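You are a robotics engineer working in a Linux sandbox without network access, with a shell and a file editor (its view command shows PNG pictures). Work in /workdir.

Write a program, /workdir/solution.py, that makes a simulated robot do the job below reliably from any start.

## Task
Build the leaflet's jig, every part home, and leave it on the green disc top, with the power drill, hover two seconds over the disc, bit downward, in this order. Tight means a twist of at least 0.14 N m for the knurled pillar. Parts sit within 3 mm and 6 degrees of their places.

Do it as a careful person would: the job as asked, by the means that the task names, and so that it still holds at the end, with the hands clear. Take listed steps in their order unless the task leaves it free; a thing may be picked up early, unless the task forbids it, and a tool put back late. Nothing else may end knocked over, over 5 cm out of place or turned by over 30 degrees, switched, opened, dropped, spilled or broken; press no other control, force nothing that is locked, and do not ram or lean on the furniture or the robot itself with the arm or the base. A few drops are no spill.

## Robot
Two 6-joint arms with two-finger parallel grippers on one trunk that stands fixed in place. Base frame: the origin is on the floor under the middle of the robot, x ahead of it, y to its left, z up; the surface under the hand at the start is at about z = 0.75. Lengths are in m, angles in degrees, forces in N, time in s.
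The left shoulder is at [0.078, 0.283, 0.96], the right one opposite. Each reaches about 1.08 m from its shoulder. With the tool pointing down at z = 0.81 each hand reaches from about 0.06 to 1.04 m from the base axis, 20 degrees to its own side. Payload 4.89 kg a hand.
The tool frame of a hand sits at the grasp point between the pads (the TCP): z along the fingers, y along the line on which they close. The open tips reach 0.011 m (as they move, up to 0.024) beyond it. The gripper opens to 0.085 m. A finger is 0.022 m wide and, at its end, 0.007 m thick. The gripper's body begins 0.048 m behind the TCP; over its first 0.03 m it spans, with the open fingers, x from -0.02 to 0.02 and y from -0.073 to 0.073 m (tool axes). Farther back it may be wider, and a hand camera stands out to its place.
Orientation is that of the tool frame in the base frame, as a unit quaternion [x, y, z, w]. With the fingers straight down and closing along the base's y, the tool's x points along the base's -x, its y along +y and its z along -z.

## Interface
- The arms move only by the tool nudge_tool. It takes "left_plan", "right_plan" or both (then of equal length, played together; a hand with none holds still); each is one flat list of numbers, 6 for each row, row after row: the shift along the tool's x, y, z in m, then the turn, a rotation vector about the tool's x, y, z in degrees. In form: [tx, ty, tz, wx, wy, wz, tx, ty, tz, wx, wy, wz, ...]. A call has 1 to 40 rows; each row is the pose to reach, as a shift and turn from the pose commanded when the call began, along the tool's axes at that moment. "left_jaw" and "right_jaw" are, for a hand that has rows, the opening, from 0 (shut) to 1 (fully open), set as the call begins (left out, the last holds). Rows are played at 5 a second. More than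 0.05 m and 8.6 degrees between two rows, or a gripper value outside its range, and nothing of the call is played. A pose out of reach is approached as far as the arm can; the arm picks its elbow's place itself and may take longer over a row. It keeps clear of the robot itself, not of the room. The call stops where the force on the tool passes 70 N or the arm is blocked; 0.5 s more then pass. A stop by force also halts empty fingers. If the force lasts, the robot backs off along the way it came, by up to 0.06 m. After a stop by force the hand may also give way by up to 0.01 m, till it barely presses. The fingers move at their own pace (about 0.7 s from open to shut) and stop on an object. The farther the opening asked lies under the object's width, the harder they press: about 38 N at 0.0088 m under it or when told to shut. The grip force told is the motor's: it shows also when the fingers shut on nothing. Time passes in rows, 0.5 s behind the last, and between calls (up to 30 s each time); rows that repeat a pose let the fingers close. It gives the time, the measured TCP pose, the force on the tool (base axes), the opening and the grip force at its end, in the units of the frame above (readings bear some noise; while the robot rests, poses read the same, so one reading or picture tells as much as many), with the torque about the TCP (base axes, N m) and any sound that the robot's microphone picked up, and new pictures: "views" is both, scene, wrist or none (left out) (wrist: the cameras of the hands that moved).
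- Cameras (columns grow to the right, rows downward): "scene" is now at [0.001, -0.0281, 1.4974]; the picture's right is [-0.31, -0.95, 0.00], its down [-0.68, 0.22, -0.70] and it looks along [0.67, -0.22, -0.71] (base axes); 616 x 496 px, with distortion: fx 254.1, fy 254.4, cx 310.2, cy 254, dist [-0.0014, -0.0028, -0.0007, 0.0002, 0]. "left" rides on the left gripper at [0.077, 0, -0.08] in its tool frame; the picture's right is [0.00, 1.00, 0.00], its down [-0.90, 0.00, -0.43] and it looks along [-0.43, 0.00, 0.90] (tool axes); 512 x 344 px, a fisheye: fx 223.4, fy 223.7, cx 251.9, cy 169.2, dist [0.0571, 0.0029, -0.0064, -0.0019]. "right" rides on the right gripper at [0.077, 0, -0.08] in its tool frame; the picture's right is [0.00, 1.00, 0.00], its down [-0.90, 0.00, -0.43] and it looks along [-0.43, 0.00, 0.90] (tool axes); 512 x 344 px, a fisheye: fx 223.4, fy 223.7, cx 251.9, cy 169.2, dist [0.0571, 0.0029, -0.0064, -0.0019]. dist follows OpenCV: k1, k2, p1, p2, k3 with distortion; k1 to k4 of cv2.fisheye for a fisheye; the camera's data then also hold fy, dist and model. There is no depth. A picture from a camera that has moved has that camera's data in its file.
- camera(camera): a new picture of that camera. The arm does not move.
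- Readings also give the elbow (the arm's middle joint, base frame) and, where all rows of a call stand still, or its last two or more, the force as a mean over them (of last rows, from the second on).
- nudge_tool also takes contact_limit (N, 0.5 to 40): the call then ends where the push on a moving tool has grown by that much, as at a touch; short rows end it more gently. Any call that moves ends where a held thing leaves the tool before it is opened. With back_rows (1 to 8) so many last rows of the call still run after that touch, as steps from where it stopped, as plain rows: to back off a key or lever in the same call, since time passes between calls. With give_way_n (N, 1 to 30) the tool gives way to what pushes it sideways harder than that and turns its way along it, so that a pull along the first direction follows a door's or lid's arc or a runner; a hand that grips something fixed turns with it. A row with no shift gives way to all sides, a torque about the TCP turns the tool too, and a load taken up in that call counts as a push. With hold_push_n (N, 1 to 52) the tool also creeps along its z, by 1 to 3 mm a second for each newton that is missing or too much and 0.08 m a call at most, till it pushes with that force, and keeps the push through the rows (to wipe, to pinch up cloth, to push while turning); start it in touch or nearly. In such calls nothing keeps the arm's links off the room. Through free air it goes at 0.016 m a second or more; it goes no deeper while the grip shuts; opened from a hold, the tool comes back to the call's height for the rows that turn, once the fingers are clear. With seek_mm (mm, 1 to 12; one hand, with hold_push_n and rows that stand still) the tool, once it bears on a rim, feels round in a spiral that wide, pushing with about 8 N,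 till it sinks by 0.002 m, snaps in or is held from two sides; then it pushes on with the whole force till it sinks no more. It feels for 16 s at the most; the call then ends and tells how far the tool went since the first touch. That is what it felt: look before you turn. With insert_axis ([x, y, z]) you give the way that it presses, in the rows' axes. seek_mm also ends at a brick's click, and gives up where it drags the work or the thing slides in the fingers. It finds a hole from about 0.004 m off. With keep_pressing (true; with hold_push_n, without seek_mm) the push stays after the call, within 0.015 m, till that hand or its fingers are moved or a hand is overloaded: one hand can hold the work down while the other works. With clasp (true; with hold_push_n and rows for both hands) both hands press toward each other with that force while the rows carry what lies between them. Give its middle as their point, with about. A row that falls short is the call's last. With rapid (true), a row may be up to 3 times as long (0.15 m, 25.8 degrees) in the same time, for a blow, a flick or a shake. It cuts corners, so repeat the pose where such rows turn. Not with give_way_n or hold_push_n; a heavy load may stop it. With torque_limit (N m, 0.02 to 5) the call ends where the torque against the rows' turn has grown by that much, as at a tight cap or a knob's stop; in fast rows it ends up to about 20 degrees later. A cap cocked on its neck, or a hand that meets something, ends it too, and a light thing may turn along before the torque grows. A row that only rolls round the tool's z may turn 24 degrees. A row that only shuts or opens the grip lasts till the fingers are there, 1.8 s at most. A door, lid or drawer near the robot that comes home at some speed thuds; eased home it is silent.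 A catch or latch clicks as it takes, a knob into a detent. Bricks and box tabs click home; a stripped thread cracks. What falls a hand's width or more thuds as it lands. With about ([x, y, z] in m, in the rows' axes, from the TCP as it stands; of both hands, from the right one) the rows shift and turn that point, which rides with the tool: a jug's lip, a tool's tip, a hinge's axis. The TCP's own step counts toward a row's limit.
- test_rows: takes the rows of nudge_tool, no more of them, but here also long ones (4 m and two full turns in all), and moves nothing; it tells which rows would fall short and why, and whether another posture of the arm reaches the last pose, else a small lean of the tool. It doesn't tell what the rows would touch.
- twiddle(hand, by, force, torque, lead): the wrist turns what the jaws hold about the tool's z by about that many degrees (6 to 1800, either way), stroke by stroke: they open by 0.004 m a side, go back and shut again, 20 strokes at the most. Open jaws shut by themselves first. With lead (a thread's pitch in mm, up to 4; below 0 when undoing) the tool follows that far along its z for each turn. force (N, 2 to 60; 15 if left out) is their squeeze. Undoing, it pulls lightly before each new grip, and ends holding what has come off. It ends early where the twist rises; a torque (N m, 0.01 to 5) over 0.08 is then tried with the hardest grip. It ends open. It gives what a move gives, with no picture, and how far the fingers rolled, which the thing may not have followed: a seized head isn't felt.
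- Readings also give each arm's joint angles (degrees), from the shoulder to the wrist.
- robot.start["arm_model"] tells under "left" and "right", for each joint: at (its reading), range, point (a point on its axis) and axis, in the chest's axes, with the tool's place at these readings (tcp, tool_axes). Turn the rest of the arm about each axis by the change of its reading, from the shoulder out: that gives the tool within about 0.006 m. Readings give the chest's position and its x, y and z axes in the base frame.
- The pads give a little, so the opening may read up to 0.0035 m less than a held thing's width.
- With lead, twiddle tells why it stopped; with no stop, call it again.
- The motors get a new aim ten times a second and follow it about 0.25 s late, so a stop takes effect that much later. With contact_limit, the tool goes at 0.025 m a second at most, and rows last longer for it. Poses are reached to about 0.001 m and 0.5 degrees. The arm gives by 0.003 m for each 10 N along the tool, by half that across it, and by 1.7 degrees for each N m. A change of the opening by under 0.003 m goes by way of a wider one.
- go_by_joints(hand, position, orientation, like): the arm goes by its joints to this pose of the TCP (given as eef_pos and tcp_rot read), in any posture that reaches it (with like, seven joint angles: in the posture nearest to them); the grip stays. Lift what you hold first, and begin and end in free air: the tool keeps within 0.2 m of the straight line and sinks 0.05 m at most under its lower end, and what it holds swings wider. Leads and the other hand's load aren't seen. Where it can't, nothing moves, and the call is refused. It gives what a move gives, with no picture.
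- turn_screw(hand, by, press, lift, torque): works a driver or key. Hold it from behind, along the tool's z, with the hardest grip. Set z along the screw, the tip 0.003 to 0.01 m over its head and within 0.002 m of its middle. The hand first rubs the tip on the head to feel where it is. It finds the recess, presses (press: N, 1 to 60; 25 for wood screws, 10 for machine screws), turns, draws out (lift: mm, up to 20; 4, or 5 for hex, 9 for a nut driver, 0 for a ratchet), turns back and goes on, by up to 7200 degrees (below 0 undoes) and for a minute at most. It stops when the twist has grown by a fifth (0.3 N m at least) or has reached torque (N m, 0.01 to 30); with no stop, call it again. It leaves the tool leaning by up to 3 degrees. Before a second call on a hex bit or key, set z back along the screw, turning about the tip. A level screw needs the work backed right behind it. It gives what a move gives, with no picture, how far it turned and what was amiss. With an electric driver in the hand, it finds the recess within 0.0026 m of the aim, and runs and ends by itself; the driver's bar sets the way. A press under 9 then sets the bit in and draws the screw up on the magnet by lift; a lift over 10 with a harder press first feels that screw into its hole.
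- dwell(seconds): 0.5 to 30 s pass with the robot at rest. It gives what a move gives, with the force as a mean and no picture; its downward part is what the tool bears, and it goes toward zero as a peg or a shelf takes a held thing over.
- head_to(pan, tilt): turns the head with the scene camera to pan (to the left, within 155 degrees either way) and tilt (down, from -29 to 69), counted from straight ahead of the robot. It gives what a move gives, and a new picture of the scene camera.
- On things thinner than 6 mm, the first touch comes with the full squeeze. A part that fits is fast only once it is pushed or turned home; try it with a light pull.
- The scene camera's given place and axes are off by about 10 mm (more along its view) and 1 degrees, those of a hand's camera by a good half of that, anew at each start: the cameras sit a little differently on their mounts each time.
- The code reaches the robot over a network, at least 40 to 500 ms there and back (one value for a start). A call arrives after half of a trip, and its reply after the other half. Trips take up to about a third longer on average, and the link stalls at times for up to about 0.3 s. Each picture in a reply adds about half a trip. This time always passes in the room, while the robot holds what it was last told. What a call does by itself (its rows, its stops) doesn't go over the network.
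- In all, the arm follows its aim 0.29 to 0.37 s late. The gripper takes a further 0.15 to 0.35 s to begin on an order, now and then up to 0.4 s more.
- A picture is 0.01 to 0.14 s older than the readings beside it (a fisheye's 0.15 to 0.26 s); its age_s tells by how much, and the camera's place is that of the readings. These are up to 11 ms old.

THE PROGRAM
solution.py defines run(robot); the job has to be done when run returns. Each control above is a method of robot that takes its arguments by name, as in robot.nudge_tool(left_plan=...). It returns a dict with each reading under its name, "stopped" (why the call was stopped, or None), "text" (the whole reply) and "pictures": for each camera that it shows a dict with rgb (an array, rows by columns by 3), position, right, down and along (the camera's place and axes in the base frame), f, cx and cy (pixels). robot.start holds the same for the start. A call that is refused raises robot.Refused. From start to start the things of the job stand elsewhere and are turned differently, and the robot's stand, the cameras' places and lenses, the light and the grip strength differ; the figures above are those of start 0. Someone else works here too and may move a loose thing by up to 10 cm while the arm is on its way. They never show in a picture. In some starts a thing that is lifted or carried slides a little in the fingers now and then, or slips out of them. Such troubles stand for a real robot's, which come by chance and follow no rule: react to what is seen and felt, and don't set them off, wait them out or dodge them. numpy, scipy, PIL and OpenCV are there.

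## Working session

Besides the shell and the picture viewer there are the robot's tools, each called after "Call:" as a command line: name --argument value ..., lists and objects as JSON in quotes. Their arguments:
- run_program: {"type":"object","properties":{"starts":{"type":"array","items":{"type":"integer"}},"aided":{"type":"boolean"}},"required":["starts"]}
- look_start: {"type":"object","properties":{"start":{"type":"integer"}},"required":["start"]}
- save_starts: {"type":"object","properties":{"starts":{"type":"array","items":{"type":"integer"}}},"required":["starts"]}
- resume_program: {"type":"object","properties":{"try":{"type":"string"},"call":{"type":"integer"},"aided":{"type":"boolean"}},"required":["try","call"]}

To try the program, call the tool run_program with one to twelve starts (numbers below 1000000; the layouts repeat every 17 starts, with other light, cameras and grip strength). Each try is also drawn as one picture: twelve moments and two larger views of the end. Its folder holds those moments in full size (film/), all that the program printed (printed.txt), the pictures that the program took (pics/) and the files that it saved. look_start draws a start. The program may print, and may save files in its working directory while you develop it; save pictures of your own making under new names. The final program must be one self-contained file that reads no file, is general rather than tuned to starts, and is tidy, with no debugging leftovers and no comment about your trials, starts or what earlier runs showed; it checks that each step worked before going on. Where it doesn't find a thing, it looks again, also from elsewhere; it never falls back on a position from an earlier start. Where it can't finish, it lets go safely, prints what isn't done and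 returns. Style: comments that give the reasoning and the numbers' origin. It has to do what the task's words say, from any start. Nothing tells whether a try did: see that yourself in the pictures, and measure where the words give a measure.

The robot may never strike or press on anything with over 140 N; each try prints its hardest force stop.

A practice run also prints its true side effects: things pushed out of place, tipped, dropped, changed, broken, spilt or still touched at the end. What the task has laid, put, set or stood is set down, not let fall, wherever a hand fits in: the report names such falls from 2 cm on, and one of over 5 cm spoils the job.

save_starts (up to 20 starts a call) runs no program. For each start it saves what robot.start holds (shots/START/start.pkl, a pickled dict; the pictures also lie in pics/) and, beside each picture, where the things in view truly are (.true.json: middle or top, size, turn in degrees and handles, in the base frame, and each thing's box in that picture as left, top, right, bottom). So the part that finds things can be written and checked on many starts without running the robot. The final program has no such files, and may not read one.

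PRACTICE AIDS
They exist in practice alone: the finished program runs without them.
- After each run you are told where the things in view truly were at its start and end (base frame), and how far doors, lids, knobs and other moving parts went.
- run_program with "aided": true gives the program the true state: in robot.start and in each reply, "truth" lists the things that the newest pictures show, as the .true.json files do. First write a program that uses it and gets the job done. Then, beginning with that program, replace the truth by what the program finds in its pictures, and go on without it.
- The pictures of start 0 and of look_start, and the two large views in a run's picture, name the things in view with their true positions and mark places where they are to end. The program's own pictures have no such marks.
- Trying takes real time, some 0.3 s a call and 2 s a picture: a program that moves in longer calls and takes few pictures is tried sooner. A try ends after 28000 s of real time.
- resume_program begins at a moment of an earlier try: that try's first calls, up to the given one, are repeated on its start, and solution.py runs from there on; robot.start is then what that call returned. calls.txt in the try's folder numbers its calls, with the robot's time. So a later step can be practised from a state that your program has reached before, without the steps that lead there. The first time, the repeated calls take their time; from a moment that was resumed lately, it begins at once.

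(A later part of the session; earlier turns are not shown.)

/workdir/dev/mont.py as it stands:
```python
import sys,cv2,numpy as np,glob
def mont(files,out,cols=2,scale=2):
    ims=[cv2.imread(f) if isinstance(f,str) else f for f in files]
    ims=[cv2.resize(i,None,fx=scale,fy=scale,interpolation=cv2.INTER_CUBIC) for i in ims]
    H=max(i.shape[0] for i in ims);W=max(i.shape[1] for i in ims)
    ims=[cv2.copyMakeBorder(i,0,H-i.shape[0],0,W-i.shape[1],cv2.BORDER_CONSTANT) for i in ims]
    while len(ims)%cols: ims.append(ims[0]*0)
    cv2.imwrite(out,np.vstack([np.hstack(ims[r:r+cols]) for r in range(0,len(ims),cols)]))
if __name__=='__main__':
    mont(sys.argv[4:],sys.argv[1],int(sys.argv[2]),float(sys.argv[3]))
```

```bash
cd /workdir && cat src/30_hand.py
```

```text
# ---------------------------------------------------------------- the room and the arms

class Room:
    """The things found so far, for the arms to keep clear of: the robot's own moves don't heed the room."""

    def __init__(self):
        self.disc = None
        self.things = {}  # name: (pose, shape)

    def gap(self, balls, skip=()):
        """The least distance of balls (rows of x, y, z, radius) from all things but those named."""
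        points = balls[:, :3]
        gaps = [points[:, 2] - (0 if "table" in skip else TABLE_Z)]
        if self.disc is not None and "disc" not in skip:
            out, over = np.linalg.norm(points[:, :2] - self.disc[:2], axis=1), points[:, 2] - DISC_Z
            shoulder = 0.6 * (out - DISC_TOP_RADIUS) + 0.8 * over - 0.015
            gaps.append(np.max([out - DISC_RADIUS, over, shoulder], 0))
        for name, (pose, shape) in self.things.items():
            local = (points - pose.place) @ turn("z", pose.yaw)
            for middle, half, rounding in () if name in skip else shape:
                over = abs(local - middle) - half
                gaps.append(np.linalg.norm(np.maximum(over, 0), axis=1) + np.minimum(over.max(1), 0) - rounding)
        return float((np.min(gaps, 0) - balls[:, 3]).min())


def balls_of(pose, shape):
    return np.array([(*within(pose, np.add(middle, np.multiply(half, corner))), rounding)
                     for middle, half, rounding in shape
                     for corner in itertools.product(*[(-1, 0, 1) if h else (0,) for h in half])])


def moved(balls, place, axes):
    return np.hstack([balls[:, :3] @ axes.T + place, balls[:, 3:]])


def held(balls, place, axes):
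    """Balls in the axes of the tool that holds them."""
    return np.hstack([(balls[:, :3] - place) @ axes, balls[:, 3:]])


def gripper_balls(width):
    tip = finger_reach(width)
    balls = [(0, 0, -0.1, 0.037), (0.082, 0, -0.095, 0.024), (0.05, 0, -0.1, 0.018), (-0.038, 0, -0.098, 0.02)]
    for side in (-1, 1):
        balls += [(x, side * (width / 2 + 0.004), tip - back, 0.004) for x in (-0.007, 0.007) for back in (0.004, 0.018)]
        balls += [(0, side * (width / 2 + 0.008), tip - 0.036, 0.015), (0, side * (width / 2 + 0.014), -0.045, 0.02),
                  (0, side * 0.05, -0.068, 0.023), (0, side * 0.018, -0.068, 0.023)]
    return np.array(balls)


class Arm:
    """Reach and clearance of one arm. A goal is a tool pose, (place, axes).

    From the robot's arm model: upper arm 0.425 and forearm 0.392 long, a step of 0.134 inward, a neck of 0.1,
    and 0.242 from the wrist's middle to the TCP. The arm keeps its elbow up, as it starts.
    """

    def __init__(self, start, side, room):
        self.side, self.room = side, room
        self.root = np.add(start["arm_model"][side]["point"][0], start["chest position"])
        self.outward = np.sign(self.root[1])
        self.load = np.zeros((0, 4))  # what the hand carries, as balls in the tool's axes

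    def posture(self, place, axes):
        """The last joint's angle, and balls that cover the links, or None where the arm can't work."""
        wrist = place - 0.242 * axes[:, 2]
        span = max(apart(wrist, self.root), 0.2)
        out = heading(bearing(wrist - self.root) + self.outward * np.degrees(np.arcsin(0.134 / span)))
        left = np.array([-out[1], out[0], 0])
        neck = np.cross(axes[:, 2], left)
        square = np.linalg.norm(neck)  # near zero, two wrist joints line up
        neck /= square + 1e-9
        roll = np.degrees(np.arctan2(neck @ axes[:, 1], -neck @ axes[:, 0]))
        knuckle = wrist - 0.1 * neck
        end = knuckle + self.outward * 0.134 * left
        reach = np.linalg.norm(end - self.root)
        if span < 0.25 or square < 0.35 or abs(roll) > 172 or not 0.2 < reach < 0.808:
            return roll, None
        along = (end - self.root) / reach
        part = (0.425 ** 2 - 0.392 ** 2 + reach ** 2) / (2 * reach)
        elbow = self.root + along * part + np.cross(along, left) * np.sqrt(0.425 ** 2 - part ** 2)
        links = ((elbow, end, 10, 0.045), (end + self.outward * 0.02 * left, knuckle, 5, 0.045),
                 (knuckle - 0.025 * neck, wrist, 4, 0.045), (wrist - 0.025 * axes[:, 2], place - 0.13 * axes[:, 2], 5, 0.043))
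        return roll, np.vstack([np.linspace((*a, r), (*b, r), n) for a, b, n, r in links])

    def route(self, goals, step=0.045, swing=8.0):
        """Rows from the first goal through the others, within the robot's limits of 0.05 m and 8.6 degrees."""
        rows = []
        for (p, a), (q, b) in zip(goals, goals[1:]):
            # The shortest turn may cross the last joint's end stop: then that joint's share is laid out apart.
            first, last = self.posture(p, a)[0], self.posture(q, b)[0]
            if abs(last - first) < 120:
                first = last = 0.0
            a = a @ turn("z", -first)
            rotation = Rotation.from_matrix(a.T @ b @ turn("z", -last)).as_rotvec()
            angle = np.degrees(np.linalg.norm(rotation)) + abs(last - first)
            n = int(max(np.linalg.norm(q - p) / step, angle / swing)) + 1
            rows += [(p + (q - p) * t, a @ Rotation.from_rotvec(rotation * t).as_matrix() @ turn("z", first + (last - first) * t))
                     for t in np.arange(1, n + 1) / n]
        return rows

    def gap(self, goals, width, skip=(), load=None):
        """The least clearance on the way through the goals; -1 out of reach. The gripper may touch `skip`."""
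        gripper = np.vstack([gripper_balls(width), self.load if load is None else load])
        least, before = 1.0, None
        for place, axes in goals[:1] + self.route(goals, 0.025, 12.0):
            roll, links = self.posture(place, axes)
            if links is None or before is not None and abs(roll - before) > 90:
                return -1.0
            least = min(least, self.room.gap(links), self.room.gap(moved(gripper, place, axes), skip))
            before = roll
        return least


class Hand(Arm):
    """Moves, grips and looks. Rows are counted from the measured pose, so errors don't add up."""

    def __init__(self, robot, side, room):
        super().__init__(robot.start, side, room)
        self.robot = robot
        self.mount, self.balance = np.zeros(6), np.ones(3)
        self.heard = ""
        self.thing, self.thing_width = None, 0.0  # what it holds
        self.read(robot.start)

    def read(self, reply):
        self.reply = reply
        self.place = np.array(reply[self.side + "_eef_pos"])
        self.axes = Rotation.from_quat(reply[self.side + "_tcp_rot"]).as_matrix()
        self.width = reply[self.side + "_width"]
        self.force = np.array(reply.get(self.side + "_mean force", reply[self.side + "_wrist_force"]))
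        self.twist = -np.dot(reply[self.side + "_ft_torque"], self.axes[:, 2])
        self.heard += "".join(line for line in reply["text"].split("\n") if line.startswith("heard"))

    @property
    def now(self):
        return self.place, self.axes

    def play(self, rows, opening=None, **options):
        """Plays rows of shifts and turns in the tool's axes. Returns why the call stopped, or None."""
        options[self.side + "_plan"] = [float(v) for row in rows for v in row]
        if opening is not None:
            options[self.side + "_jaw"] = float(np.clip(opening / OPENING, 0, 1))
        try:
            self.read(self.robot.nudge_tool(**options))
        except self.robot.Refused as why:
            raise Trouble(f"a move was refused: {why}") from None
        return self.reply["stopped"]

    def go(self, *goals, step=0.045, swing=8.0, opening=None, **options):
        """Straight lines through the goals. Only a move that was meant to touch may be stopped."""
        while goals:
            rows = self.route([self.now, *goals], step, swing)
            count = min(39, int(160 / swing)) if len(rows) > 20 else 20  # a call turns by less than a half turn
            rows, goals = rows[:count] + rows[-1:] * (len(rows) <= count), rows[count:]
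            stopped = self.play([(*(place - self.place) @ self.axes,
                                  *Rotation.from_matrix(self.axes.T @ axes).as_rotvec(degrees=True))
                                 for place, axes in rows], opening, **options)
            self.check()
            if stopped and not options:
                raise Trouble(f"the {self.side} hand was stopped: {stopped}")
            if stopped:
                return stopped
        return None

    def way_to(self, goal, width, skip=()):
        """Goals of a clear way there, or None: straight, else over the things, else round their near side."""
        need = min(0.02, self.gap([self.now], width, skip) - 0.002, self.gap([goal], width, skip) - 0.002)
        back = heading(bearing(self.root - goal[0]))
        ways = [[goal]] + [[(at(place + back * away, max(place[2], z)), axes) for place, axes in (self.now, goal)] + [goal]
                           for z in (0.88, 0.94, 1.04, 1.12) for away in (0.0, 0.08, 0.16)]
        return next((way for way in ways if self.gap([self.now] + way, width, skip) > max(need, -0.01)), None)

    def travel(self, goal, opening=None, skip=(), **pace):
        way = self.way_to(goal, max(self.width, opening or 0), skip)
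        if way is None:
            raise Trouble(f"the {self.side} hand has no clear way")
        self.go(*way, opening=opening, **pace)

    def settle(self, goal):
        """A long move ends up to 0.002 off; short ones mend that."""
        for _ in range(3):
            if np.linalg.norm(goal[0] - self.place) < 0.0006:
                break
            self.go(goal, step=0.02)

    def feel(self, shift, limit):
        """Moves till it pushes with `limit`; rows of 0.003 end that gently. Tells whether it touched."""
        return self.go((self.place + shift, self.axes), step=0.003, swing=4.0, contact_limit=limit) is not None

    def rest(self, opening=None, rows=3, **options):
        return self.play(np.zeros((rows, 6)), opening, **options)

    def holds(self, width):
        """The pads give by up to 0.0035, and a thing may sit a little askew."""
        return -0.006 < self.width - width < 0.005 and self.reply[self.side + "_grasp_force"] > 8

    def grasp(self, grip, thing, width, balls):
        """Feels its way to the grip from just before it and shuts. `balls` cover the thing as it stands."""
        self.feel(grip[0] - self.place, 6)
        if np.linalg.norm(grip[0] - self.place) > 0.004:
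            raise Trouble(f"the fingers met something on the way to the {thing}")
        self.rest(0.0)
        if not self.holds(width):
            self.rest(width + 0.02)
            raise Trouble(f"the fingers missed the {thing}")
        self.thing, self.thing_width, self.load = thing, width, held(balls, *self.now)
        self.room.things.pop(thing, None)

    def check(self):
        if self.thing is not None and not self.holds(self.thing_width):
            thing, self.thing, self.load = self.thing, None, self.load[:0]
            raise Trouble(f"the {thing} slipped out of the fingers")

    def let_go(self, margin=0.016):
        self.thing, self.load = None, self.load[:0]
        self.rest(self.width + margin)

    def set_down(self, goal, weight):
        """From 0.01 over the goal, lowers the thing till its support bears its weight."""
        self.go(raised(goal, 0.01), step=0.015, swing=4.0)
        if not self.feel(goal[0] - UP * 0.012 - self.place, weight):
            raise Trouble(f"nothing bears the {self.thing}")

    def look(self):
        reply = self.robot.camera(camera=self.side)
        return View(reply["pictures"][self.side], self.mount, self.balance, self.width)

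    def look_at(self, target, distances, yaws, leans=(0, 15, 30), sides=(0.0,), sight=10):
        """A picture from the first clear pose that has the target `sight` degrees off the fingers' direction.

        The picture's middle lies at 25 degrees; beyond it the fingers begin to hide things.
        """
        for distance, lean, side, yaw in itertools.product(distances, leans, sides, yaws):
            axes = tool(yaw, lean)
            goal = target + axes @ ((0, side, 0) - CAMERA_AT - distance * turn("y", -sight) @ UP), axes
            if self.gap([goal], self.width) > 0.02 and self.way_to(goal, self.width):
                self.travel(goal)
                return self.look()
        return None
```

```bash
cd /workdir && cat src/35_drill.py src/36_jig.py
```

```text
# ---------------------------------------------------------------- ways to hold the drill

CARRY_Z = BOARD_Z + 0.018  # of the drill's foot on its way over table and board: too low for a fall to harm


def head_grip(drill, lean, flip, skew):
    """From above, over the centre of mass, so that the drill hangs upright. Leaning back gains reach.

    The TCP stays 0.008 to 0.013 over the head's axis, for the gripper's body to clear the housing.
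    """
    point = DRILL_HEAD + (0.006 * lean / 45, 0, 0.008 + 0.005 * lean / 45)
    return within(drill, point), tool(drill.yaw + 180 + skew, lean) @ turn("z", flip)


def handle_grip(drill, side):
    """From the side, fingers before and behind the handle: with the bit down, the drill lies on one of them.

    The fingers point 22 degrees down, so that the camera under them clears the board.
    """
    return within(drill, DRILL_HANDLE), tool(drill.yaw - 90 * side, 68)


def carrying(start, end, style):
    """Goals that carry the drill upright from over one pose to over another."""
    return [head_grip(Pose(at(start.place + (end.place - start.place) * t, CARRY_Z),
                           start.yaw + wrap(end.yaw - start.yaw) * t), *style) for t in np.linspace(0, 1, 4)]


def hovering(disc, height, side, yaw):
    """The tool pose that puts the bit straight down, its tip `height` over the disc's middle."""
    axes = turn("z", yaw) @ turn("y", 90)
    return disc + UP * height + axes @ (DRILL_HANDLE - DRILL_TIP), axes @ tool(-90 * side, 68)


def plan_hover(arm, drill):
    """The clearest way from the standing drill to the hover: (clearance, side, goals from the grip on)."""
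    best = (-1.0, None, None)
    for side in (1, -1):
        grip = handle_grip(drill, side)
        gap = arm.gap([backed(grip, 0.07), grip], OPENING, ("drill",))
        if gap <= 0:
            continue
        load = held(balls_of(drill, DRILL_SHAPE), *grip)
        clear = (at(grip[0] + 0.06 * heading(bearing(arm.root - grip[0])), DISC_Z + 0.16), grip[1])
        for off in (0, -25, 25):  # the fingers point about along the arm
            yaw = bearing(arm.room.disc - arm.root) + off + side * 112
            way = [raised(grip, 0.03), clear, hovering(arm.room.disc, 0.13, side, yaw), hovering(arm.room.disc, 0.05, side, yaw)]
            least = min(gap, arm.gap(way, HANDLE_DEPTH, ("drill", "board", "table"), load))
            if least > best[0] + 0.005:
                best = (least, side, way)
    return best


def plan_carry(arms, start, end):
    """An arm and a head grip that can take the drill from one pose to another, or None.

    With the camera toward the chuck the hand can lean by 30 degrees; turned round (flip), by 45.
    """
    styles = [(lean, 0, 0) for lean in range(0, 31, 5)]
    styles += [(lean, 180, skew) for skew in (0, 6, -6) for lean in (35, 40, 45)]
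    for style, arm in itertools.product(styles, arms):
        grips = [head_grip(pose, *style) for pose in (start, end)]
        if all(arm.gap([raised(backed(grip, 0.03), 0.05), grip], OPENING, ("drill",)) > 0.012 for grip in grips):
            load = held(balls_of(start, DRILL_SHAPE), *grips[0])
            if arm.gap(carrying(start, end, style), HEAD_WIDTH, ("drill", "board", "table"), load) > 0.012:
                return arm, style
    return None


def plan_stand(left, right, drill, board):
    """Where on the board to stand the drill, so that the right hand has room to take it by the handle."""
    stands = []
    for x, y, off in itertools.product((-0.045, 0.0), (-0.055, 0.0, 0.055), (0, -15, 15, -30)):
        middle = within(board, (x, y, 0))
        for side in (1, -1):
            yaw = bearing(middle - right.root) - 8 + off + 90 * side
            stand = Pose(middle - heading(yaw) * DRILL_SHAPE[0][0][0], yaw)
            grip = handle_grip(stand, side)
            gap = min(right.gap([grip], OPENING, ("drill", "board", "table")), right.room.gap(balls_of(stand, DRILL_SHAPE), ("drill", "board", "table")))
            stands.append((min(gap, 0.03) - 1e-4 * abs(wrap(yaw - drill.yaw)), gap, stand))
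    for _, gap, stand in sorted(stands, key=lambda s: -s[0]):
        if gap > 0.012 and plan_hover(right, stand)[0] > 0.012 and plan_carry((left, right), drill, stand):
            return stand
    return None


# ---------------------------------------------------------------- ways to hold the jig's parts

STROKE = 165  # degrees a stroke: within the last joint's range, and the camera stays off the drill's side
PITCH = 0.00125  # of an M8 thread
JIG_NAMES = ("base", "bridge", "board")


def grip_height(part):
    """Of the TCP over the part's foot: the tips end 0.002 over the gripped step's lower edge."""
    return part.steps[1][0] + 0.002 + TIPS


def plate_grip(plate, pose, yaw, lean=0):
    """Across the plate's middle, the tips 0.002 over its support."""
    c, s, _ = heading(lean)
    return pose.place + UP * (0.002 - plate.thick + finger_reach(plate.width) * c + 0.011 * s), tool(yaw, lean)


def plan_plate_grip(arm, plate, pose, leans=(0,)):
    """The most upright clear grip as (turn from the plate's yaw, lean), or None."""
    for lean in leans:
        for yaw in sorted((pose.yaw, pose.yaw + 180), key=lambda y: abs(wrap(y + 20 * arm.outward))):
            grip = plate_grip(plate, pose, yaw, lean)
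            if arm.gap([backed(grip, 0.04), grip, raised(grip, 0.035)], plate.width + 0.02, JIG_NAMES + ("table",)) > 0.01:
                return yaw - pose.yaw, lean
    return None


def plan_strokes(arm, hole):
    """The clearest range for the wrist's strokes over a hole: (clearance, the yaw at which they begin)."""
    def gap(yaw):
        goals = [(hole + UP * z, tool(yaw - STROKE * t)) for z, t in ((0.06, 0), (0.03, 0), (0.03, 0.5), (0.03, 1))]
        return min(arm.gap(goals, 0.036, JIG_NAMES), 0.03)
    return max(((gap(yaw), yaw) for yaw in (30, 45, 15, 60, 0, 75, 90)), key=lambda pair: pair[0])


def hole_of(plate, pose, index):
    return within(pose, (plate.holes[index][0], 0, 0))


def plan_site(arm, base, board):
    """Where to build: where the base lies, unless the drill's bit hangs in the wrist's way there."""
    def gap(pose):
        return min(plan_strokes(arm, hole_of(BASE, pose, index))[0] for index in (0, 3))

    if gap(base) > 0.018:
        return base
    sites = [Pose(base.place + (x, y, 0), base.yaw) for x in (0, -0.012) for y in np.arange(0.015, 0.11, 0.015)]
    sites = [s for s in sites if all(on_board(board, hole_of(BASE, s, index), 0.005) for index in (0, 3))
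             and arm.room.gap(balls_of(s, PLATE_SHAPE[BASE]), ("base", "board", "table")) > 0.015]
    return max([base] + sites, key=lambda s: min(gap(s), 0.025))


def plan_handover(left, right, jig, board):
    """A pose on the board where the left hand can set the jig down and the right hand can take it, or None."""
    style = plan_plate_grip(left, BASE, jig)
    for lean, (x, y) in itertools.product((0, 10, 20), ((-0.04, -0.05), (-0.04, 0.0), (0.0, -0.05), (-0.04, 0.05))):
        place = at(within(board, (x, y, 0)), BOARD_Z + BASE.thick)
        pose = Pose(place, bearing(place - right.root) - 8)
        for end in (Pose(place, pose.yaw + half) for half in sorted((-180, 0, 180), key=lambda h: abs(pose.yaw + h - jig.yaw))):
            grip = plate_grip(BASE, end, end.yaw + style[0])
            if left.gap([raised(grip, 0.04), grip], BASE.width + 0.02, JIG_NAMES) > 0.012 and plan_plate_grip(right, BASE, end, (lean,)):
                return end
    return None
```

```bash
cd /workdir && cat src/40_job.py
```

```text
# ---------------------------------------------------------------- the job

class Job:
    def __init__(self, robot):
        self.robot, self.room = robot, Room()
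        self.left, self.right = Hand(robot, "left", self.room), Hand(robot, "right", self.room)
        self.board = self.drill = self.drill_home = None
        self.plates = {}  # plate: pose
        self.fitted = set()  # (part, hole) for what has been let go in its hole

    def attempt(self, step, *args):
        """Every step begins by looking, so after a mishap it can begin again."""
        for tries_left in range(3, -1, -1):
            try:
                return step(*args)
            except Trouble as why:
                print(f"{step.__name__.replace('_', ' ')}: {why}")
                if not tries_left:
                    raise
                self.withdraw()

    def withdraw(self):
        for hand in (self.left, self.right):
            if hand.gap([hand.now], hand.width) < 0.015:
                hand.go(backed(hand.now, 0.045) if hand.thing is None else raised(hand.now, 0.03), step=0.02)

    def park(self, hand):
        goal = np.array([0.42, 0.52 * hand.outward, 1.2]), DOWN
        if np.linalg.norm(goal[0] - hand.place) > 0.05:
            hand.travel(goal)

    def note(self, plate, pose):
        self.plates[plate] = pose
        built = plate is BASE and self.fitted
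        self.room.things[plate.name] = pose, JIG_SHAPE if built else PLATE_SHAPE[plate]

    def note_drill(self, pose):
        self.drill = pose
        self.room.things["drill"] = pose, DRILL_SHAPE

    # ------------------------------------------------------------ finding things

    def survey(self):
        # Till the drill is found, the hands stay above its height everywhere over the table.
        self.room.things = {"unseen": (Pose(np.array([0.9, 0.0, TABLE_Z]), 0), (((0, 0, 0), (0.5, 1.0, 0.25), 0),))}
        first = [View(picture) for picture in self.robot.start["pictures"].values()]
        self.find_disc(first)
        near = self.find_plates(first)
        self.park(self.left)
        right = [self.right.look_at(near, (0.36, 0.42, 0.5, 0.6), (bearing(near - self.right.root) + off,), (15, 30, 40))
                 for off in (-35, 35)]
        self.park(self.right)
        # The loose parts lie before the board and beside it; the drill stands behind it, toward the disc.
        views = [self.left.look_at(near + (-0.11, y, 0), (0.37, 0.42), (0,)) for y in (0.08, -0.08, -0.22)]
        views += [self.left.look_at(near + (0.19, -0.18, 0.12), (0.36, 0.42, 0.5), (yaw,), (20, 35), sight=25)
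                  for yaw in (-10, -50)]
        views = [view for view in views if view]
        self.calibrate(self.left, views)
        self.board = spot_board(views, self.plates[BRIDGE].place)
        if self.board is None:
            raise Trouble("the board is not in sight")
        self.room.things["board"] = self.board, BOARD_SHAPE
        self.balance(self.left, views)
        self.note_drill(spot_drill(views, TABLE_Z) or self.search_drill(near + (0.19, -0.18, 0)))
        del self.room.things["unseen"]
        self.find_loose(views[:3])
        # Near pictures with the wrist rolled either way tell the camera's shift from its tilt.
        views += [self.left.look_at(self.plates[BRIDGE].place, (0.17, 0.21, 0.27, 0.36), yaws, (0,), (0.0, 0.05))
                  for yaws in ((-85, -60), (45, 25))]
        self.calibrate(self.left, [view for view in views if view])
        right = [view for view in right if view]
        self.calibrate(self.right, right, known=True)
        self.balance(self.right, right)

    def find_disc(self, first):
        for target in (spot_disc(first)[0], (0.7, -0.45, DISC_Z), (0.7, -0.15, DISC_Z), (0.55, -0.7, DISC_Z)):
            views = [self.right.look_at(np.array(target), (0.34, 0.42, 0.5), (yaw,), sight=25) for yaw in (-20, 20)]
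            if all(views):
                middle, share = spot_disc(views)
                if share > 0.2:
                    self.room.disc = middle
                    return
        raise Trouble("the disc is not in sight")

    def find_plates(self, first):
        """A rough place between the two plates, from the first pictures or else from a sweep of the left hand."""
        sweep = (self.left.look_at(np.array([x, y, BOARD_Z]), (0.42, 0.5), (0,))
                 for x, y in ((0.7, 0.25), (0.7, 0.0), (0.6, 0.5), (0.9, 0.2)))
        for view in filter(None, itertools.chain(first, sweep)):
            poses = [spot_plate(view, plate, BOARD_Z + plate.thick) for plate in (BASE, BRIDGE)]
            if all(poses) and apart(poses[0].place, poses[1].place) < 0.2:
                return (poses[0].place + poses[1].place) / 2
        raise Trouble("the jig's plates are not in sight")

    def calibrate(self, hand, views, known=False):
        """Finds how the hand's camera really sits: only then do the plates' edges agree in all its pictures."""
        poses = self.plates or {plate: next(filter(None, (spot_plate(v, plate, BOARD_Z + plate.thick) for v in views)), None)
                                for plate in (BASE, BRIDGE)}
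        if not (views and all(poses.values())):
            raise Trouble("the jig's plates are not in sight")
        poses, mount, share = fit_plates(views, poses, hand.mount, known)
        if share < 0.25:
            self.plates = {}
            raise Trouble(f"the {hand.side} camera's pictures of the plates don't agree")
        hand.mount = mount
        for plate, pose in poses.items():
            self.note(plate, Pose(pose.place, wrap(pose.yaw + 90, 180) - 90))

    def balance(self, hand, views):
        hand.balance = white_balance(views[1 % len(views)], self.board)
        for view in views:
            view.balance = hand.balance

    def find_loose(self, views):
        """Notes the loose pillars and bushes, the likeliest first. Each gets a near look before it is gripped."""
        for part in (PILLAR, BUSH):
            for name in self.loose(part):
                del self.room.things[name]
            found = [place for place, _ in spot_parts(views, part, self.board.place + (-0.05, -0.04, 0), (0.22, 0.32))
                     if self.room.gap(np.array([[*place, 0]]), ("board", "table")) > 0.004]
            for n, place in enumerate(found[:3]):
                self.room.things[f"{part.name} {n + 1}"] = Pose(at(place, TABLE_Z + 0.005), 0), PART_SHAPE

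    def loose(self, part):
        return [name for name in self.room.things if name.startswith(part.name)]

    def locate(self, hand, plate, yaws, sides=(0.0, 0.06, -0.06)):
        """Looks at a plate from near by; if it isn't there, from farther off and other sides."""
        for distances, off in (((0.17, 0.21, 0.27, 0.36), 0), ((0.3, 0.38, 0.45), 40), ((0.38, 0.45), -30)) * 2:
            guess = self.plates[plate]
            view = hand.look_at(guess.place, distances, [yaw + off for yaw in yaws], sides=sides)
            pose = view and match_plate(view, plate, guess)
            if pose:
                self.note(plate, pose)
                if apart(pose.place, guess.place) < 0.03:
                    return pose
        raise Trouble(f"the {plate.name} is not in sight")

    def confirm(self, hand, plate):
        """A last picture from just over a plate, as someone may have moved it meanwhile."""
        poses, _, share = fit_plates([hand.look()], {plate: self.plates[plate]})
        if share < 0.1 or apart(poses[plate].place, self.plates[plate].place) > 0.004:
            raise Trouble(f"the {plate.name} is no longer where it was")

    def search_drill(self, near, hand=None, floor=TABLE_Z, facing=-25):
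        """Pictures from both sides of the bit show both marks; more are taken till they do."""
        hand, views = hand or self.left, []
        for off, distances in ((22, (0.3, 0.36, 0.44)), (-22, (0.3, 0.36, 0.44)), (-50, (0.33, 0.42, 0.5)),
                               (45, (0.33, 0.42, 0.5)), (0, (0.45, 0.55)), (-80, (0.4, 0.5))):
            views += filter(None, [hand.look_at(at(near, floor + 0.16), distances, (facing + off,), (20, 35), sight=25)])
            pose = spot_drill(views, floor)
            if pose:
                return pose
        raise Trouble("the drill is not in sight")

    # ------------------------------------------------------------ building the jig

    def take_part(self, part):
        hand = self.left
        for sweep in ((-0.1, 0.0), (-0.1, -0.15), (0.05, 0.0), None):
            for name in self.loose(part):
                grip = self.approach_part(part, name)
                if grip:
                    foot = Pose(grip[0] - UP * grip_height(part), 0)
                    hand.grasp(grip, name, 2 * part.steps[1][2], balls_of(foot, PART_SHAPE))
                    hand.go(raised(grip, 0.05), step=0.02)
                    return
                del self.room.things[name]
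            if sweep:
                middle = self.board.place + (*sweep, 0)
                self.find_loose([view for view in (hand.look_at(middle + (0, y, 0), (0.27, 0.33, 0.4), (0, -30))
                                                   for y in (0.1, -0.1)) if view])
        raise Trouble(f"no {part.name} is in sight")

    def approach_part(self, part, name):
        """Brings the open fingers over a loose part. Returns the grip, or None if no such part stands there."""
        hand, near, opening = self.left, self.room.things[name][0].place, 0.046
        feet = (TABLE_Z, BOARD_Z - part.steps[0][1], BOARD_Z)  # on the table, in a hole of the board, on the board

        def room_for(yaw):
            grip = near + UP * (grip_height(part) - 0.005), tool(yaw)
            skip = (name, "board" if on_board(self.board, near) else "table")
            return min(hand.gap([raised(grip, 0.05), grip], opening, skip), 0.015)

        yaw = max((0, -30, 30, -60, 60, -90, 90), key=room_for)
        # Straight from above, the height doesn't matter; the second, slanting look then tells it.
        above = hand.look_at(near + UP * 0.02, (0.18, 0.23, 0.3, 0.37), (yaw,), (0,), sight=0)
        foot, score = fit_part([above], part, near, feet[:1], 0.018) if above else (None, 0)
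        if score < 0.25:
            return None
        hand.travel((at(foot, TABLE_Z + grip_height(part) + 0.055), tool(yaw)), opening)
        foot, score = fit_part([above, hand.look()], part, foot, feet, 0.005)
        if score < 0.25:
            return None
        grip = foot + UP * grip_height(part), tool(yaw)
        hand.go(raised(grip, 0.03), step=0.02)
        hand.settle(raised(grip, 0.03))
        return grip

    def take_plate(self, hand, plate, style, name=None):
        """Grips a plate across its middle and lifts it clear."""
        pose = self.plates[plate]
        grip = plate_grip(plate, pose, pose.yaw + style[0], style[1])
        hand.travel(backed(grip, 0.05), plate.width + 0.022)
        self.confirm(hand, name or plate)
        hand.go(backed(grip, 0.03), step=0.02)
        hand.settle(backed(grip, 0.03))
        hand.grasp(grip, plate.name, plate.width, balls_of(*self.room.things[plate.name]))
        hand.go(raised(grip, 0.025), step=0.015)

    def make_room(self):
        hand = self.left
        site = plan_site(hand, self.plates[BASE], self.board)
        if apart(site.place, self.plates[BASE].place) < 0.005:
            return
        if hand.thing is None:
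            style = plan_plate_grip(hand, BASE, self.locate(hand, BASE, (-90, -45, 0)))
            if style is None:
                raise Trouble("there is no room to grip the base")
            self.take_plate(hand, BASE, style)
        hand.set_down(plate_grip(BASE, site, site.yaw + 180 * (hand.axes[:, 0] @ heading(site.yaw) > 0)), 4)
        hand.let_go()
        self.note(BASE, site)
        hand.go(raised(hand.now, 0.045))

    def enter(self, goal, plate, push):
        """Lowers what the hand holds onto the jig. `goal` has it on the rim. Returns how deep it went in."""
        hand = self.left
        hand.travel(raised(goal, 0.055))
        self.confirm(hand, plate)
        hand.go(raised(goal, 0.007), step=0.02)
        hand.settle(raised(goal, 0.007))
        if not hand.feel(-UP * 0.028, 4):
            raise Trouble(f"the {hand.thing} met nothing")
        if goal[0][2] - hand.place[2] < 0.003:
            hand.rest(rows=4, hold_push_n=push, seek_mm=4)
        return goal[0][2] - hand.place[2]

    def sits(self, part, hole, deep):
        """Looks at a part in its hole. Returns its foot, or None if none stands there."""
        view = self.left.look_at(hole + UP * 0.01, (0.15, 0.19, 0.25, 0.33), (0, -30, -60, -90), (0,), sight=25)
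        if view:
            feet = hole[2] - deep + np.arange(-0.002, 0.0121, 0.001)
            foot, score = fit_part([view], part, hole, feet, 0.0016)
            if score > 0.25:
                return foot
        return None

    def fit_pillar(self, index):
        hand, stub = self.left, PILLAR.steps[0][1]
        if hand.thing is None and (PILLAR, index) not in self.fitted:
            self.take_part(PILLAR)
        hole = hole_of(BASE, self.locate(hand, BASE, (0, -30, -60)), index)
        gap, yaw = plan_strokes(hand, hole)
        if gap < 0.005:
            raise Trouble("the wrist has no room to turn the pillar")
        # The tips then stay 0.0035 over the base, and the pads cover the knurl from the thread's start to its seat.
        grip = hole + UP * (grip_height(PILLAR) - stub + 0.0015), tool(yaw)
        if hand.thing is None:
            hand.travel(raised(grip, 0.05), 0.04)
            hand.settle(raised(grip, 0.03))
            hand.feel(-UP * 0.03, 6)
        else:
            if not 0.003 < self.enter((hole + UP * grip_height(PILLAR), tool(yaw)), BASE, 6) < 0.009:
                raise Trouble("the pillar did not find its hole")
            self.fitted.add((PILLAR, index))
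            self.note(BASE, self.plates[BASE])
            hand.let_go(0.012)
            hand.go((at(hand.place, grip[0][2]), hand.axes), step=0.01)
        try:
            self.screw(hand.now)
        finally:
            hand.rest(0.04)
            hand.go(raised(hand.now, 0.045), step=0.02)

    def stroke(self, by, opening, shift, per_row=24, **options):
        """Sets the fingers, shifts along the tool, then rolls the wrist."""
        n = int(np.ceil(abs(by) / per_row))
        rows = [(0, 0, 0, 0, 0, 0)] * 2 + [(0, 0, shift, 0, 0, by * i / n) for i in range(n + 1)]
        return self.left.play(rows, opening, **options)

    def screw(self, grip):
        """Runs the pillar down, then tightens it. Pressing on it keeps the loose base from turning along.

        The thread takes four turns. The arm gives 0.3 mm a newton, so 0.0015 presses with 5 N.
        """
        hand = self.left
        for _ in range(13):
            if self.stroke(STROKE, 0.0, 0.0015, torque_limit=0.1):
                break
            if not hand.holds(2 * PILLAR.steps[1][2]):
                raise Trouble("the pillar is not between the fingers")
            self.stroke(-STROKE, 0.036, -0.0015)
        else:
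            raise Trouble("the pillar does not come to its seat")
        for _ in range(3):
            hand.rest(0.036)
            hand.go((at(hand.place, grip[0][2]), grip[1]), swing=8.5)
            zero = self.mean_twist()
            self.stroke(45, 0.0, 0.003, 2.5, torque_limit=0.2)
            # 0.14 N m is asked for; the rest is for the sensor's noise. The weakest grip slips at about 0.22.
            if self.mean_twist() - zero > 0.17:
                return
        raise Trouble("the pillar does not come tight")

    def mean_twist(self):
        twists = []
        for _ in range(3):
            self.left.rest(rows=1)
            twists.append(self.left.twist)
        return np.mean(twists)

    def fit_bridge(self):
        hand = self.left
        if hand.thing is None:
            style = plan_plate_grip(hand, BRIDGE, self.locate(hand, BRIDGE, (-90, -45, 0)))
            if style is None:
                raise Trouble("there is no room to grip the bridge")
            self.take_plate(hand, BRIDGE, style)
            hand.go(raised(hand.now, 0.04))
        base = self.locate(hand, BASE, (self.plates[BASE].yaw,), (0.07, -0.07))
        seat = Pose(base.place + UP * BRIDGE_UP, base.yaw)
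        pins = PILLAR.steps[2][1] - PILLAR.steps[2][0]
        goal = plate_grip(BRIDGE, seat, base.yaw)
        self.enter(raised(goal, pins), BASE, 8)
        hand.rest(rows=5, hold_push_n=10)
        if hand.place[2] - goal[0][2] > 0.002:
            raise Trouble("the bridge does not go down over the pins")
        hand.let_go()
        self.note(BRIDGE, seat)
        hand.go(raised(hand.now, 0.045), step=0.02)

    def fit_bush(self, index):
        hand, shank = self.left, BUSH.steps[0][1]
        if hand.thing is None:
            self.take_part(BUSH)
        bridge = self.locate(hand, BRIDGE, (self.plates[BRIDGE].yaw, -45, 0))
        goal = hole_of(BRIDGE, bridge, index) + UP * grip_height(BUSH), tool(bridge.yaw)
        hand.heard = ""
        if self.enter(goal, BRIDGE, 8) < 0.003:
            raise Trouble("the bush did not find its hole")
        hand.rest(rows=5, hold_push_n=14)
        depth = goal[0][2] - hand.place[2]
        # The fingers open before the hand rises: even a light pull unclicks the bush.
        hand.let_go(0.012)
        self.fitted.add((BUSH, index))
        hand.go(raised(hand.now, 0.045), step=0.02)
        if "snap" not in hand.heard and depth < shank - 0.001:
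            raise Trouble("the bush did not click in")

    # ------------------------------------------------------------ to the disc

    def locate_jig(self, hand, yaws):
        """The bridge hides most of the base, so it stands for the whole jig."""
        bridge = self.locate(hand, BRIDGE, yaws)
        self.note(BASE, Pose(bridge.place - UP * BRIDGE_UP, bridge.yaw))
        return self.plates[BASE]

    def take_jig(self, hand, leans):
        yaw = self.plates[BRIDGE].yaw
        yaws = sorted((yaw, yaw + 180), key=lambda y: abs(wrap(y + 20 * hand.outward)))[:1] + [-20 * hand.outward]
        style = plan_plate_grip(hand, BASE, self.locate_jig(hand, yaws), leans)
        if style is None:
            raise Trouble("there is no room to grip the jig")
        self.take_plate(hand, BASE, style, BRIDGE)
        del self.room.things["bridge"]
        self.jig_style = style

    def put_jig(self, hand, pose):
        goal = plate_grip(BASE, pose, pose.yaw + self.jig_style[0], self.jig_style[1])
        hand.travel(raised(goal, 0.025), step=0.03, swing=6.0)
        hand.set_down(goal, 5)
        hand.let_go()
        self.note(BASE, pose)
        self.note(BRIDGE, Pose(pose.place + UP * BRIDGE_UP, pose.yaw))
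        hand.go(backed(hand.now, 0.05), step=0.02)

    def hand_over_jig(self):
        if self.left.thing is None:
            self.take_jig(self.left, (0,))
        pose = plan_handover(self.left, self.right, self.plates[BASE], self.board)
        if pose is None:
            raise Trouble("there is no place for the jig that both hands reach")
        self.put_jig(self.left, pose)
        self.park(self.left)

    def jig_to_disc(self):
        hand, disc = self.right, self.room.disc
        if hand.thing is None:
            self.take_jig(hand, (0, 10, 20))
        # 0.085 to the right of the middle, the jig is well on the top and 0.05 clear of the hovering bit.
        along = bearing(disc - hand.root)
        self.put_jig(hand, Pose(disc + 0.085 * heading(along - 90) + UP * BASE.thick, along - self.jig_style[0]))
        self.locate_jig(hand, (along, along + 40))

    # ------------------------------------------------------------ the drill

    def locate_drill(self, hand):
        self.note_drill(self.search_drill(self.drill.place, hand, self.drill.place[2], self.drill.yaw + 180))
        return self.drill

    def take_drill(self, hand, grip, before, width):
        hand.travel(before, OPENING)
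        hand.look()
        hand.go((grip[0] + (before[0] - grip[0]) * 0.5, grip[1]), step=0.02)
        hand.grasp(grip, "drill", width, balls_of(self.drill, DRILL_SHAPE))

    def lift_drill(self, hand, goal):
        hand.go(goal, step=0.006)
        hand.rest()
        if hand.force[2] > -12:  # it weighs 17 N
            raise Trouble("the drill stayed behind")

    def carry_drill(self, end):
        plan = plan_carry((self.left, self.right), self.drill, end)
        if plan:
            self.park(self.right if plan[0] is self.left else self.left)
            plan = plan_carry(plan[:1], self.locate_drill(plan[0]), end)
        if plan is None:
            raise Trouble("the drill is out of reach")
        hand, style = plan
        grip, way = head_grip(self.drill, *style), carrying(self.drill, end, style)
        self.take_drill(hand, grip, raised(backed(grip, 0.03), 0.05), HEAD_WIDTH)
        self.lift_drill(hand, way[0])
        hand.go(*way[1:], step=0.02, swing=4.0)
        hand.set_down(head_grip(end, *style), 16)
        hand.let_go(OPENING)
        self.note_drill(end)
        hand.go(raised(backed(hand.now, 0.03), 0.05), step=0.02)

    def fetch_drill(self):
        self.drill_home = self.drill
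        stand = plan_stand(self.left, self.right, self.drill, self.board)
        if stand is None:
            raise Trouble("there is no place for the drill that the right hand reaches")
        self.carry_drill(stand)

    def hover(self):
        hand = self.right
        self.locate_drill(self.left)
        self.park(self.left)
        _, side, way = plan_hover(hand, self.drill)
        if way is None:
            raise Trouble("the right hand can't take the drill")
        grip = handle_grip(self.drill, side)
        self.take_drill(hand, grip, backed(grip, 0.08), HANDLE_DEPTH)
        self.lift_drill(hand, way[0])
        hand.go(*way[1:3], step=0.03, swing=5.0)
        hand.go(way[3], step=0.015)
        hand.read(self.robot.dwell(seconds=3))
        hand.look()
        hand.go(*way[2::-1], step=0.03, swing=5.0)
        hand.set_down(grip, 16)
        hand.let_go(OPENING)
        self.note_drill(self.drill)
        hand.go(backed(hand.now, 0.08), step=0.02)

    def return_drill(self):
        self.carry_drill(self.drill_home)

    def steps(self):
        return [(self.survey,), (self.make_room,), (self.fit_pillar, 0), (self.fit_pillar, 3), (self.fit_bridge,),
                (self.fit_bush, 1), (self.fit_bush, 2), (self.hand_over_jig,), (self.jig_to_disc,),
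                (self.fetch_drill,), (self.hover,), (self.return_drill,)]


def run(robot):
    job = Job(robot)
    steps = job.steps()
    try:
        while steps:
            job.attempt(*steps[0])
            steps.pop(0)
    except Trouble:
        print("Not done:", ", ".join(step[0].__name__.replace("_", " ") for step in steps))
    job.park(job.left)
    job.park(job.right)
```

```bash
cd /workdir && cat dev/wrap.py dev/lg.sh dev/vw.py build.sh; ls runs dev
```

```text
# ==== development logging (not part of the final program)
import pickle as _pickle, sys as _sys, time as _time, traceback as _tb
_LOG, _VIEWS, _TRUTH = [], [], {}
def _r(v, n=4): return np.round(np.asarray(v, float), n).tolist()
def _who():
    names = [f.name for f in _tb.extract_stack() if f.name not in ('<module>', '<listcomp>', '<genexpr>', 'run', '_run', 'attempt', '_who', '_log') and not f.name.startswith('_')]
    return '/'.join(names[-5:])
def _log(s): _LOG.append(s)
def _truth(o):
    for t in o.get('truth') or []:
        if 'centre' not in t or 'tilt' not in t or 'disc' in t['name']: continue
        seen = _TRUTH.setdefault(t['name'], [])
        key = (*t['centre'], t['yaw'] if 'jig' in t['name'] or 'power' in t['name'] else 0, t['tilt'])
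        if key not in seen[-3:]:
            seen.append(key); _log(f"        TRUE {t['name']} {t['centre']} yaw {t['yaw']} tilt {t['tilt']}")
_play, _look = Hand.play, Hand.look
def _play2(self, rows, opening=None, **k):
    out = _play(self, rows, opening, **k); o = self.reply
    known = ('time_s', 'left_', 'right_', 'chest', 'head pan', 'left joints', 'right joints', 'truth')
    extra = [l[:200] for l in o['text'].split('\n') if l and not l.startswith(known)]
    tilt = np.degrees(np.arccos(np.clip(-self.axes[2, 2], -1, 1)))
    _log(f"{o['time_s']:.1f} {self.side[0]} {_who()} n={len(rows)} {'' if opening is None else round(opening,3)}{k or ''} p={_r(self.place)} yaw={bearing(self.axes[:,1])-90:.1f} lean={tilt:.1f} F={_r(self.force,1)} T={o[self.side+'_ft_torque']} w={self.width} g={o[self.side+'_grasp_force']} {extra or ''}")
    return out
def _look2(self):
    o = self.robot.camera(camera=self.side)
    _VIEWS.append(dict(who=_who(), side=self.side, pic=o['pictures'][self.side], mount=self.mount, balance=self.balance, width=self.width, place=self.place, axes=self.axes, truth=o.get('truth'), time=o.get('time_s')))
    _log(f"      view {len(_VIEWS)-1} {_who()}"); _truth(o)
    return View(o['pictures'][self.side], self.mount, self.balance, self.width)
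Hand.play, Hand.look = _play2, _look2
def _spy(name, show):
    f = globals()[name]
    def _g(*a, **k):
        out = f(*a, **k); _log(f"      {name} {show(out)}"); return out
    globals()[name] = _g
_pose = lambda p: p and f"{_r(p.place)} {p.yaw:.1f}"
_spy('fit_plates', lambda o: f"{[(p.name, _pose(q)) for p, q in o[0].items()]} {_r(o[1]) or ''} share {o[2]:.2f}")
_spy('fit_part', lambda o: f"{_r(o[0])} {o[1]:.2f}")
_spy('spot_drill', _pose); _spy('spot_board', _pose)
_spy('spot_disc', lambda o: f"{_r(o[0])} {o[1]:.2f}")
_spy('spot_parts', lambda o: [(_r(p[:2], 3), round(float(s), 2)) for p, s in o[:5]])
_attempt = Job.attempt
def _attempt2(self, step, *a):
    _log(f"==== {step.__name__} {a} t={self.left.reply['time_s']}"); return _attempt(self, step, *a)
Job.attempt = _attempt2
_print = print
def print(*a):
    _print(*a); _log('!!!! ' + ' '.join(map(str, a)))
_run = run
def run(robot):
    try: _run(robot)
    finally:
        open('log.txt', 'w').write('\n'.join(_LOG) + '\n'); _pickle.dump(_VIEWS, open('views.pkl', 'wb'))
#!/bin/bash
# lg.sh RUN FROM_PATTERN N : compact view of a log
f=$(ls -d /workdir/runs/$1*|head -1)/log.txt
awk -v p="$2" 'index($0,p){s=1} s' $f | sed -E 's#[a-z_]+/([a-z_]+/[a-z_]+ n=)#\1#; s#[a-z_]+/([a-z_]+/[a-z_]+ n=)#\1#; s#[a-z_]+/([a-z_]+/[a-z_]+ n=)#\1#; s/, /,/g; s/contact_limit/cl/; s/torque_limit/tl/; s/hold_push_n/push/' | grep -v '^      view' | head -${3:-40} | cut -c1-${4:-230}
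exec(open('/workdir/dev/data.py').read())
def views(run):
    d=glob.glob(f'/workdir/runs/{run}*')[0]; L=pickle.load(open(d+'/views.pkl','rb'))
    return [View(l['pic'],l['mount'],l['balance'],l['width']) for l in L],L
def bgr(v): return v.raw[...,::-1].astype(np.uint8)
if __name__=='__main__' and len(sys.argv)>2:
    V,L=views(sys.argv[1]); idx=[int(a) for a in sys.argv[4:]]
    mont([bgr(V[i]) for i in idx],'/workdir/pics/m.png',int(sys.argv[2]),float(sys.argv[3]))
#!/bin/bash
# usage: build.sh [dev]
cd /workdir; cat src/*.py > solution.py; [ "$1" = dev ] && cat dev/wrap.py >> solution.py; [ -n "$2" ] && cat $2 >> solution.py
python3 -c "import ast;ast.parse(open('/workdir/solution.py').read())"; python3 -m pyflakes solution.py 2>/dev/null; wc -l solution.py
dev:
cam0.py
data.py
ex1.py
ex2.py
ex3.py
ex4.py
ex5.py
ex6.py
layouts.py
lg.sh
lib0.py
lib1.py
mont.py
mounts.pkl
p1.py
p2.py
p3.py
p4.py
p5.py
p6.py
plan1.py
plan2.py
plan3.py
vw.py
wrap.py

runs:
002_start1
003_start0
004_start1
005_start6
006_start1
007_start1
008_start17
008_start19
008_start20
008_start22
008_start23
008_start25
009_start1
010_start1
011_start1
```

```bash
cd /workdir && dev/lg.sh 011 "fit_pillar/screw" 200 260 | tail -42 | head -24; cat dev/data.py | head -30; cat runs/011*/printed.txt
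```

```text
300.5 l travel/go n=5  p=[0.8626,0.2633,0.8709] yaw=-0.3 lean=0.3 F=[0.0,-1.2,-0.3] T=[0.0,0.0,0.0] w=0.0397 g=0.0 
        TRUE jig base [0.812,0.261,0.777] yaw -91.0 tilt 0
        TRUE knurled pillar [0.813,0.323,0.794] yaw -140.0 tilt 0
      fit_plates [('base','[0.8131,0.2624,0.784] -90.7')]  share 0.81
      fit_plates [('base','[0.8131,0.2624,0.784] 89.3')]  share 0.81
302.9 l travel/go n=5 0.04 p=[0.8153,0.3224,0.8606] yaw=30.3 lean=0.5 F=[-0.8,0.3,0.9] T=[0.02,0.0,0.02] w=0.0397 g=0.0 
303.9 l settle/go n=2  p=[0.8146,0.3246,0.8416] yaw=30.3 lean=0.2 F=[-0.8,0.2,0.9] T=[0.0,-0.02,-0.03] w=0.0397 g=0.0 
305.0 l settle/go n=2  p=[0.8137,0.3248,0.8416] yaw=29.7 lean=0.3 F=[-0.5,0.1,0.0] T=[-0.02,-0.04,0.03] w=0.0397 g=0.0 
308.1 l feel/go n=12 {'cl': 6} p=[0.8136,0.326,0.8112] yaw=29.7 lean=0.2 F=[-0.7,0.4,-0.5] T=[0.03,0.02,0.0] w=0.0397 g=0.0 
310.3 l screw/stroke n=10 0.0{'tl': 0.1} p=[0.814,0.3252,0.8116] yaw=29.1 lean=0.3 F=[-1.9,0.0,0.5] T=[-0.03,0.05,-0.22] w=0.0243 g=21.3 ['stopped in row 5 (left hand): the torque grew by the amount asked; the commanded pose is now the measured one']
312.0 l screw/rest n=3 0.036 p=[0.8139,0.3252,0.8116] yaw=29.4 lean=0.3 F=[0.0,-0.2,0.1] T=[0.0,0.04,0.02] w=0.0358 g=0.0 
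313.1 l screw/go n=2  p=[0.8139,0.3252,0.8116] yaw=29.4 lean=0.3 F=[-0.2,0.4,0.6] T=[-0.02,0.03,-0.03] w=0.0358 g=0.0 
313.9 l mean_twist/rest n=1  p=[0.8139,0.3252,0.8116] yaw=29.4 lean=0.3 F=[-0.1,-0.2,-0.1] T=[0.01,-0.01,0.0] w=0.0358 g=0.1 
314.8 l mean_twist/rest n=1  p=[0.8139,0.3252,0.8116] yaw=29.4 lean=0.3 F=[-0.1,-0.3,0.0] T=[-0.01,0.0,0.0] w=0.0358 g=0.1 
315.7 l mean_twist/rest n=1  p=[0.8139,0.3252,0.8116] yaw=29.4 lean=0.3 F=[-0.2,0.4,-0.1] T=[0.0,-0.02,0.01] w=0.0358 g=0.1 
317.7 l screw/stroke n=21 0.0{'tl': 0.2} p=[0.8142,0.325,0.8112] yaw=27.7 lean=0.1 F=[0.6,1.4,0.4] T=[0.03,-0.01,-0.2] w=0.0246 g=21.4 ['stopped in row 6 (left hand): the torque grew by the amount asked; the commanded pose is now the measured one']
318.6 l mean_twist/rest n=1  p=[0.8142,0.325,0.8112] yaw=27.7 lean=0.1 F=[-0.5,0.1,0.2] T=[0.01,-0.01,-0.14] w=0.0246 g=21.7 
319.5 l mean_twist/rest n=1  p=[0.8142,0.325,0.8112] yaw=27.7 lean=0.1 F=[-1.1,-0.2,0.1] T=[0.02,0.04,-0.14] w=0.0246 g=21.6 
320.3 l mean_twist/rest n=1  p=[0.8142,0.325,0.8112] yaw=27.8 lean=0.1 F=[-1.1,-0.2,-0.0] T=[0.02,0.03,-0.11] w=0.0246 g=21.5 
322.0 l screw/rest n=3 0.036 p=[0.8142,0.325,0.8113] yaw=27.8 lean=0.1 F=[-0.5,-0.2,-0.2] T=[-0.01,0.01,-0.01] w=0.0354 g=0.0 
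323.1 l screw/go n=2  p=[0.8142,0.325,0.8112] yaw=29.8 lean=0.1 F=[0.3,0.0,-0.3] T=[0.01,0.0,0.01] w=0.0354 g=0.1 
324.0 l mean_twist/rest n=1  p=[0.8142,0.325,0.8112] yaw=29.8 lean=0.1 F=[-0.2,0.1,0.0] T=[-0.01,-0.02,-0.02] w=0.0354 g=0.0 
324.8 l mean_twist/rest n=1  p=[0.8142,0.325,0.8112] yaw=29.8 lean=0.1 F=[0.0,0.0,0.1] T=[0.01,0.01,-0.01] w=0.0354 g=0.0 
325.7 l mean_twist/rest n=1  p=[0.8142,0.325,0.8112] yaw=29.8 lean=0.1 F=[0.1,0.0,-0.1] T=[-0.01,0.0,0.03] w=0.0354 g=0.1 
import sys,pickle,glob,time,os
sys.path.insert(0,'/workdir/dev')
for f in sorted(glob.glob('/workdir/src/[0-3]*.py')): exec(compile(open(f).read(),f,'exec'))
from mont import mont
np.set_printoptions(precision=4,suppress=True,linewidth=160)
def load(run):
    L=pickle.load(open(run+'/log.pkl','rb'))
    T={}
    for l in L:
        for t in l[4] or []:
            if 'centre' in t: T.setdefault(t['name'],{})[tuple(t['centre'])]=t
    T={k:list(v.values()) for k,v in T.items()}
    V=[(l[0],View(l[2],width=l[3][l[1]+'_width'] if l[1]!='scene' else 0.085)) for l in L]
    return V,T,L
def calib(V,T,tags=('survey','plates','low'),verbose=False):
    vs=[v for t,v in V if t in tags]
    poses={}
    for p in (BASE,BRIDGE):
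        for v in vs[1:]:
            q=spot_plate(v,p,BOARD_Z+p.thick)
            if q: poses[p]=q; break
    t0=time.time(); poses,mount,share=fit_plates(vs,poses,np.zeros(6))
    if verbose: print(mount,round(share,2),[(np.round((poses[p].place-T['jig '+p.name][0]['centre']-UP*p.thick/2)*1000,2),round(wrap(poses[p].yaw-90,180),2)) for p in poses],round(time.time()-t0,1))
    for t,v in V:
        if t not in('disc','scene'): v.correct(mount); v._free=None
    return poses,mount
survey: the board is not in sight
fit pillar: the pillar does not come tight
fit pillar: the pillar does not come tight
fit pillar: the pillar does not come tight
fit pillar: the pillar does not come tight
Not done: fit pillar, fit pillar, fit bridge, fit bush, fit bush, hand over jig, jig to disc, fetch drill, hover, return drill
```

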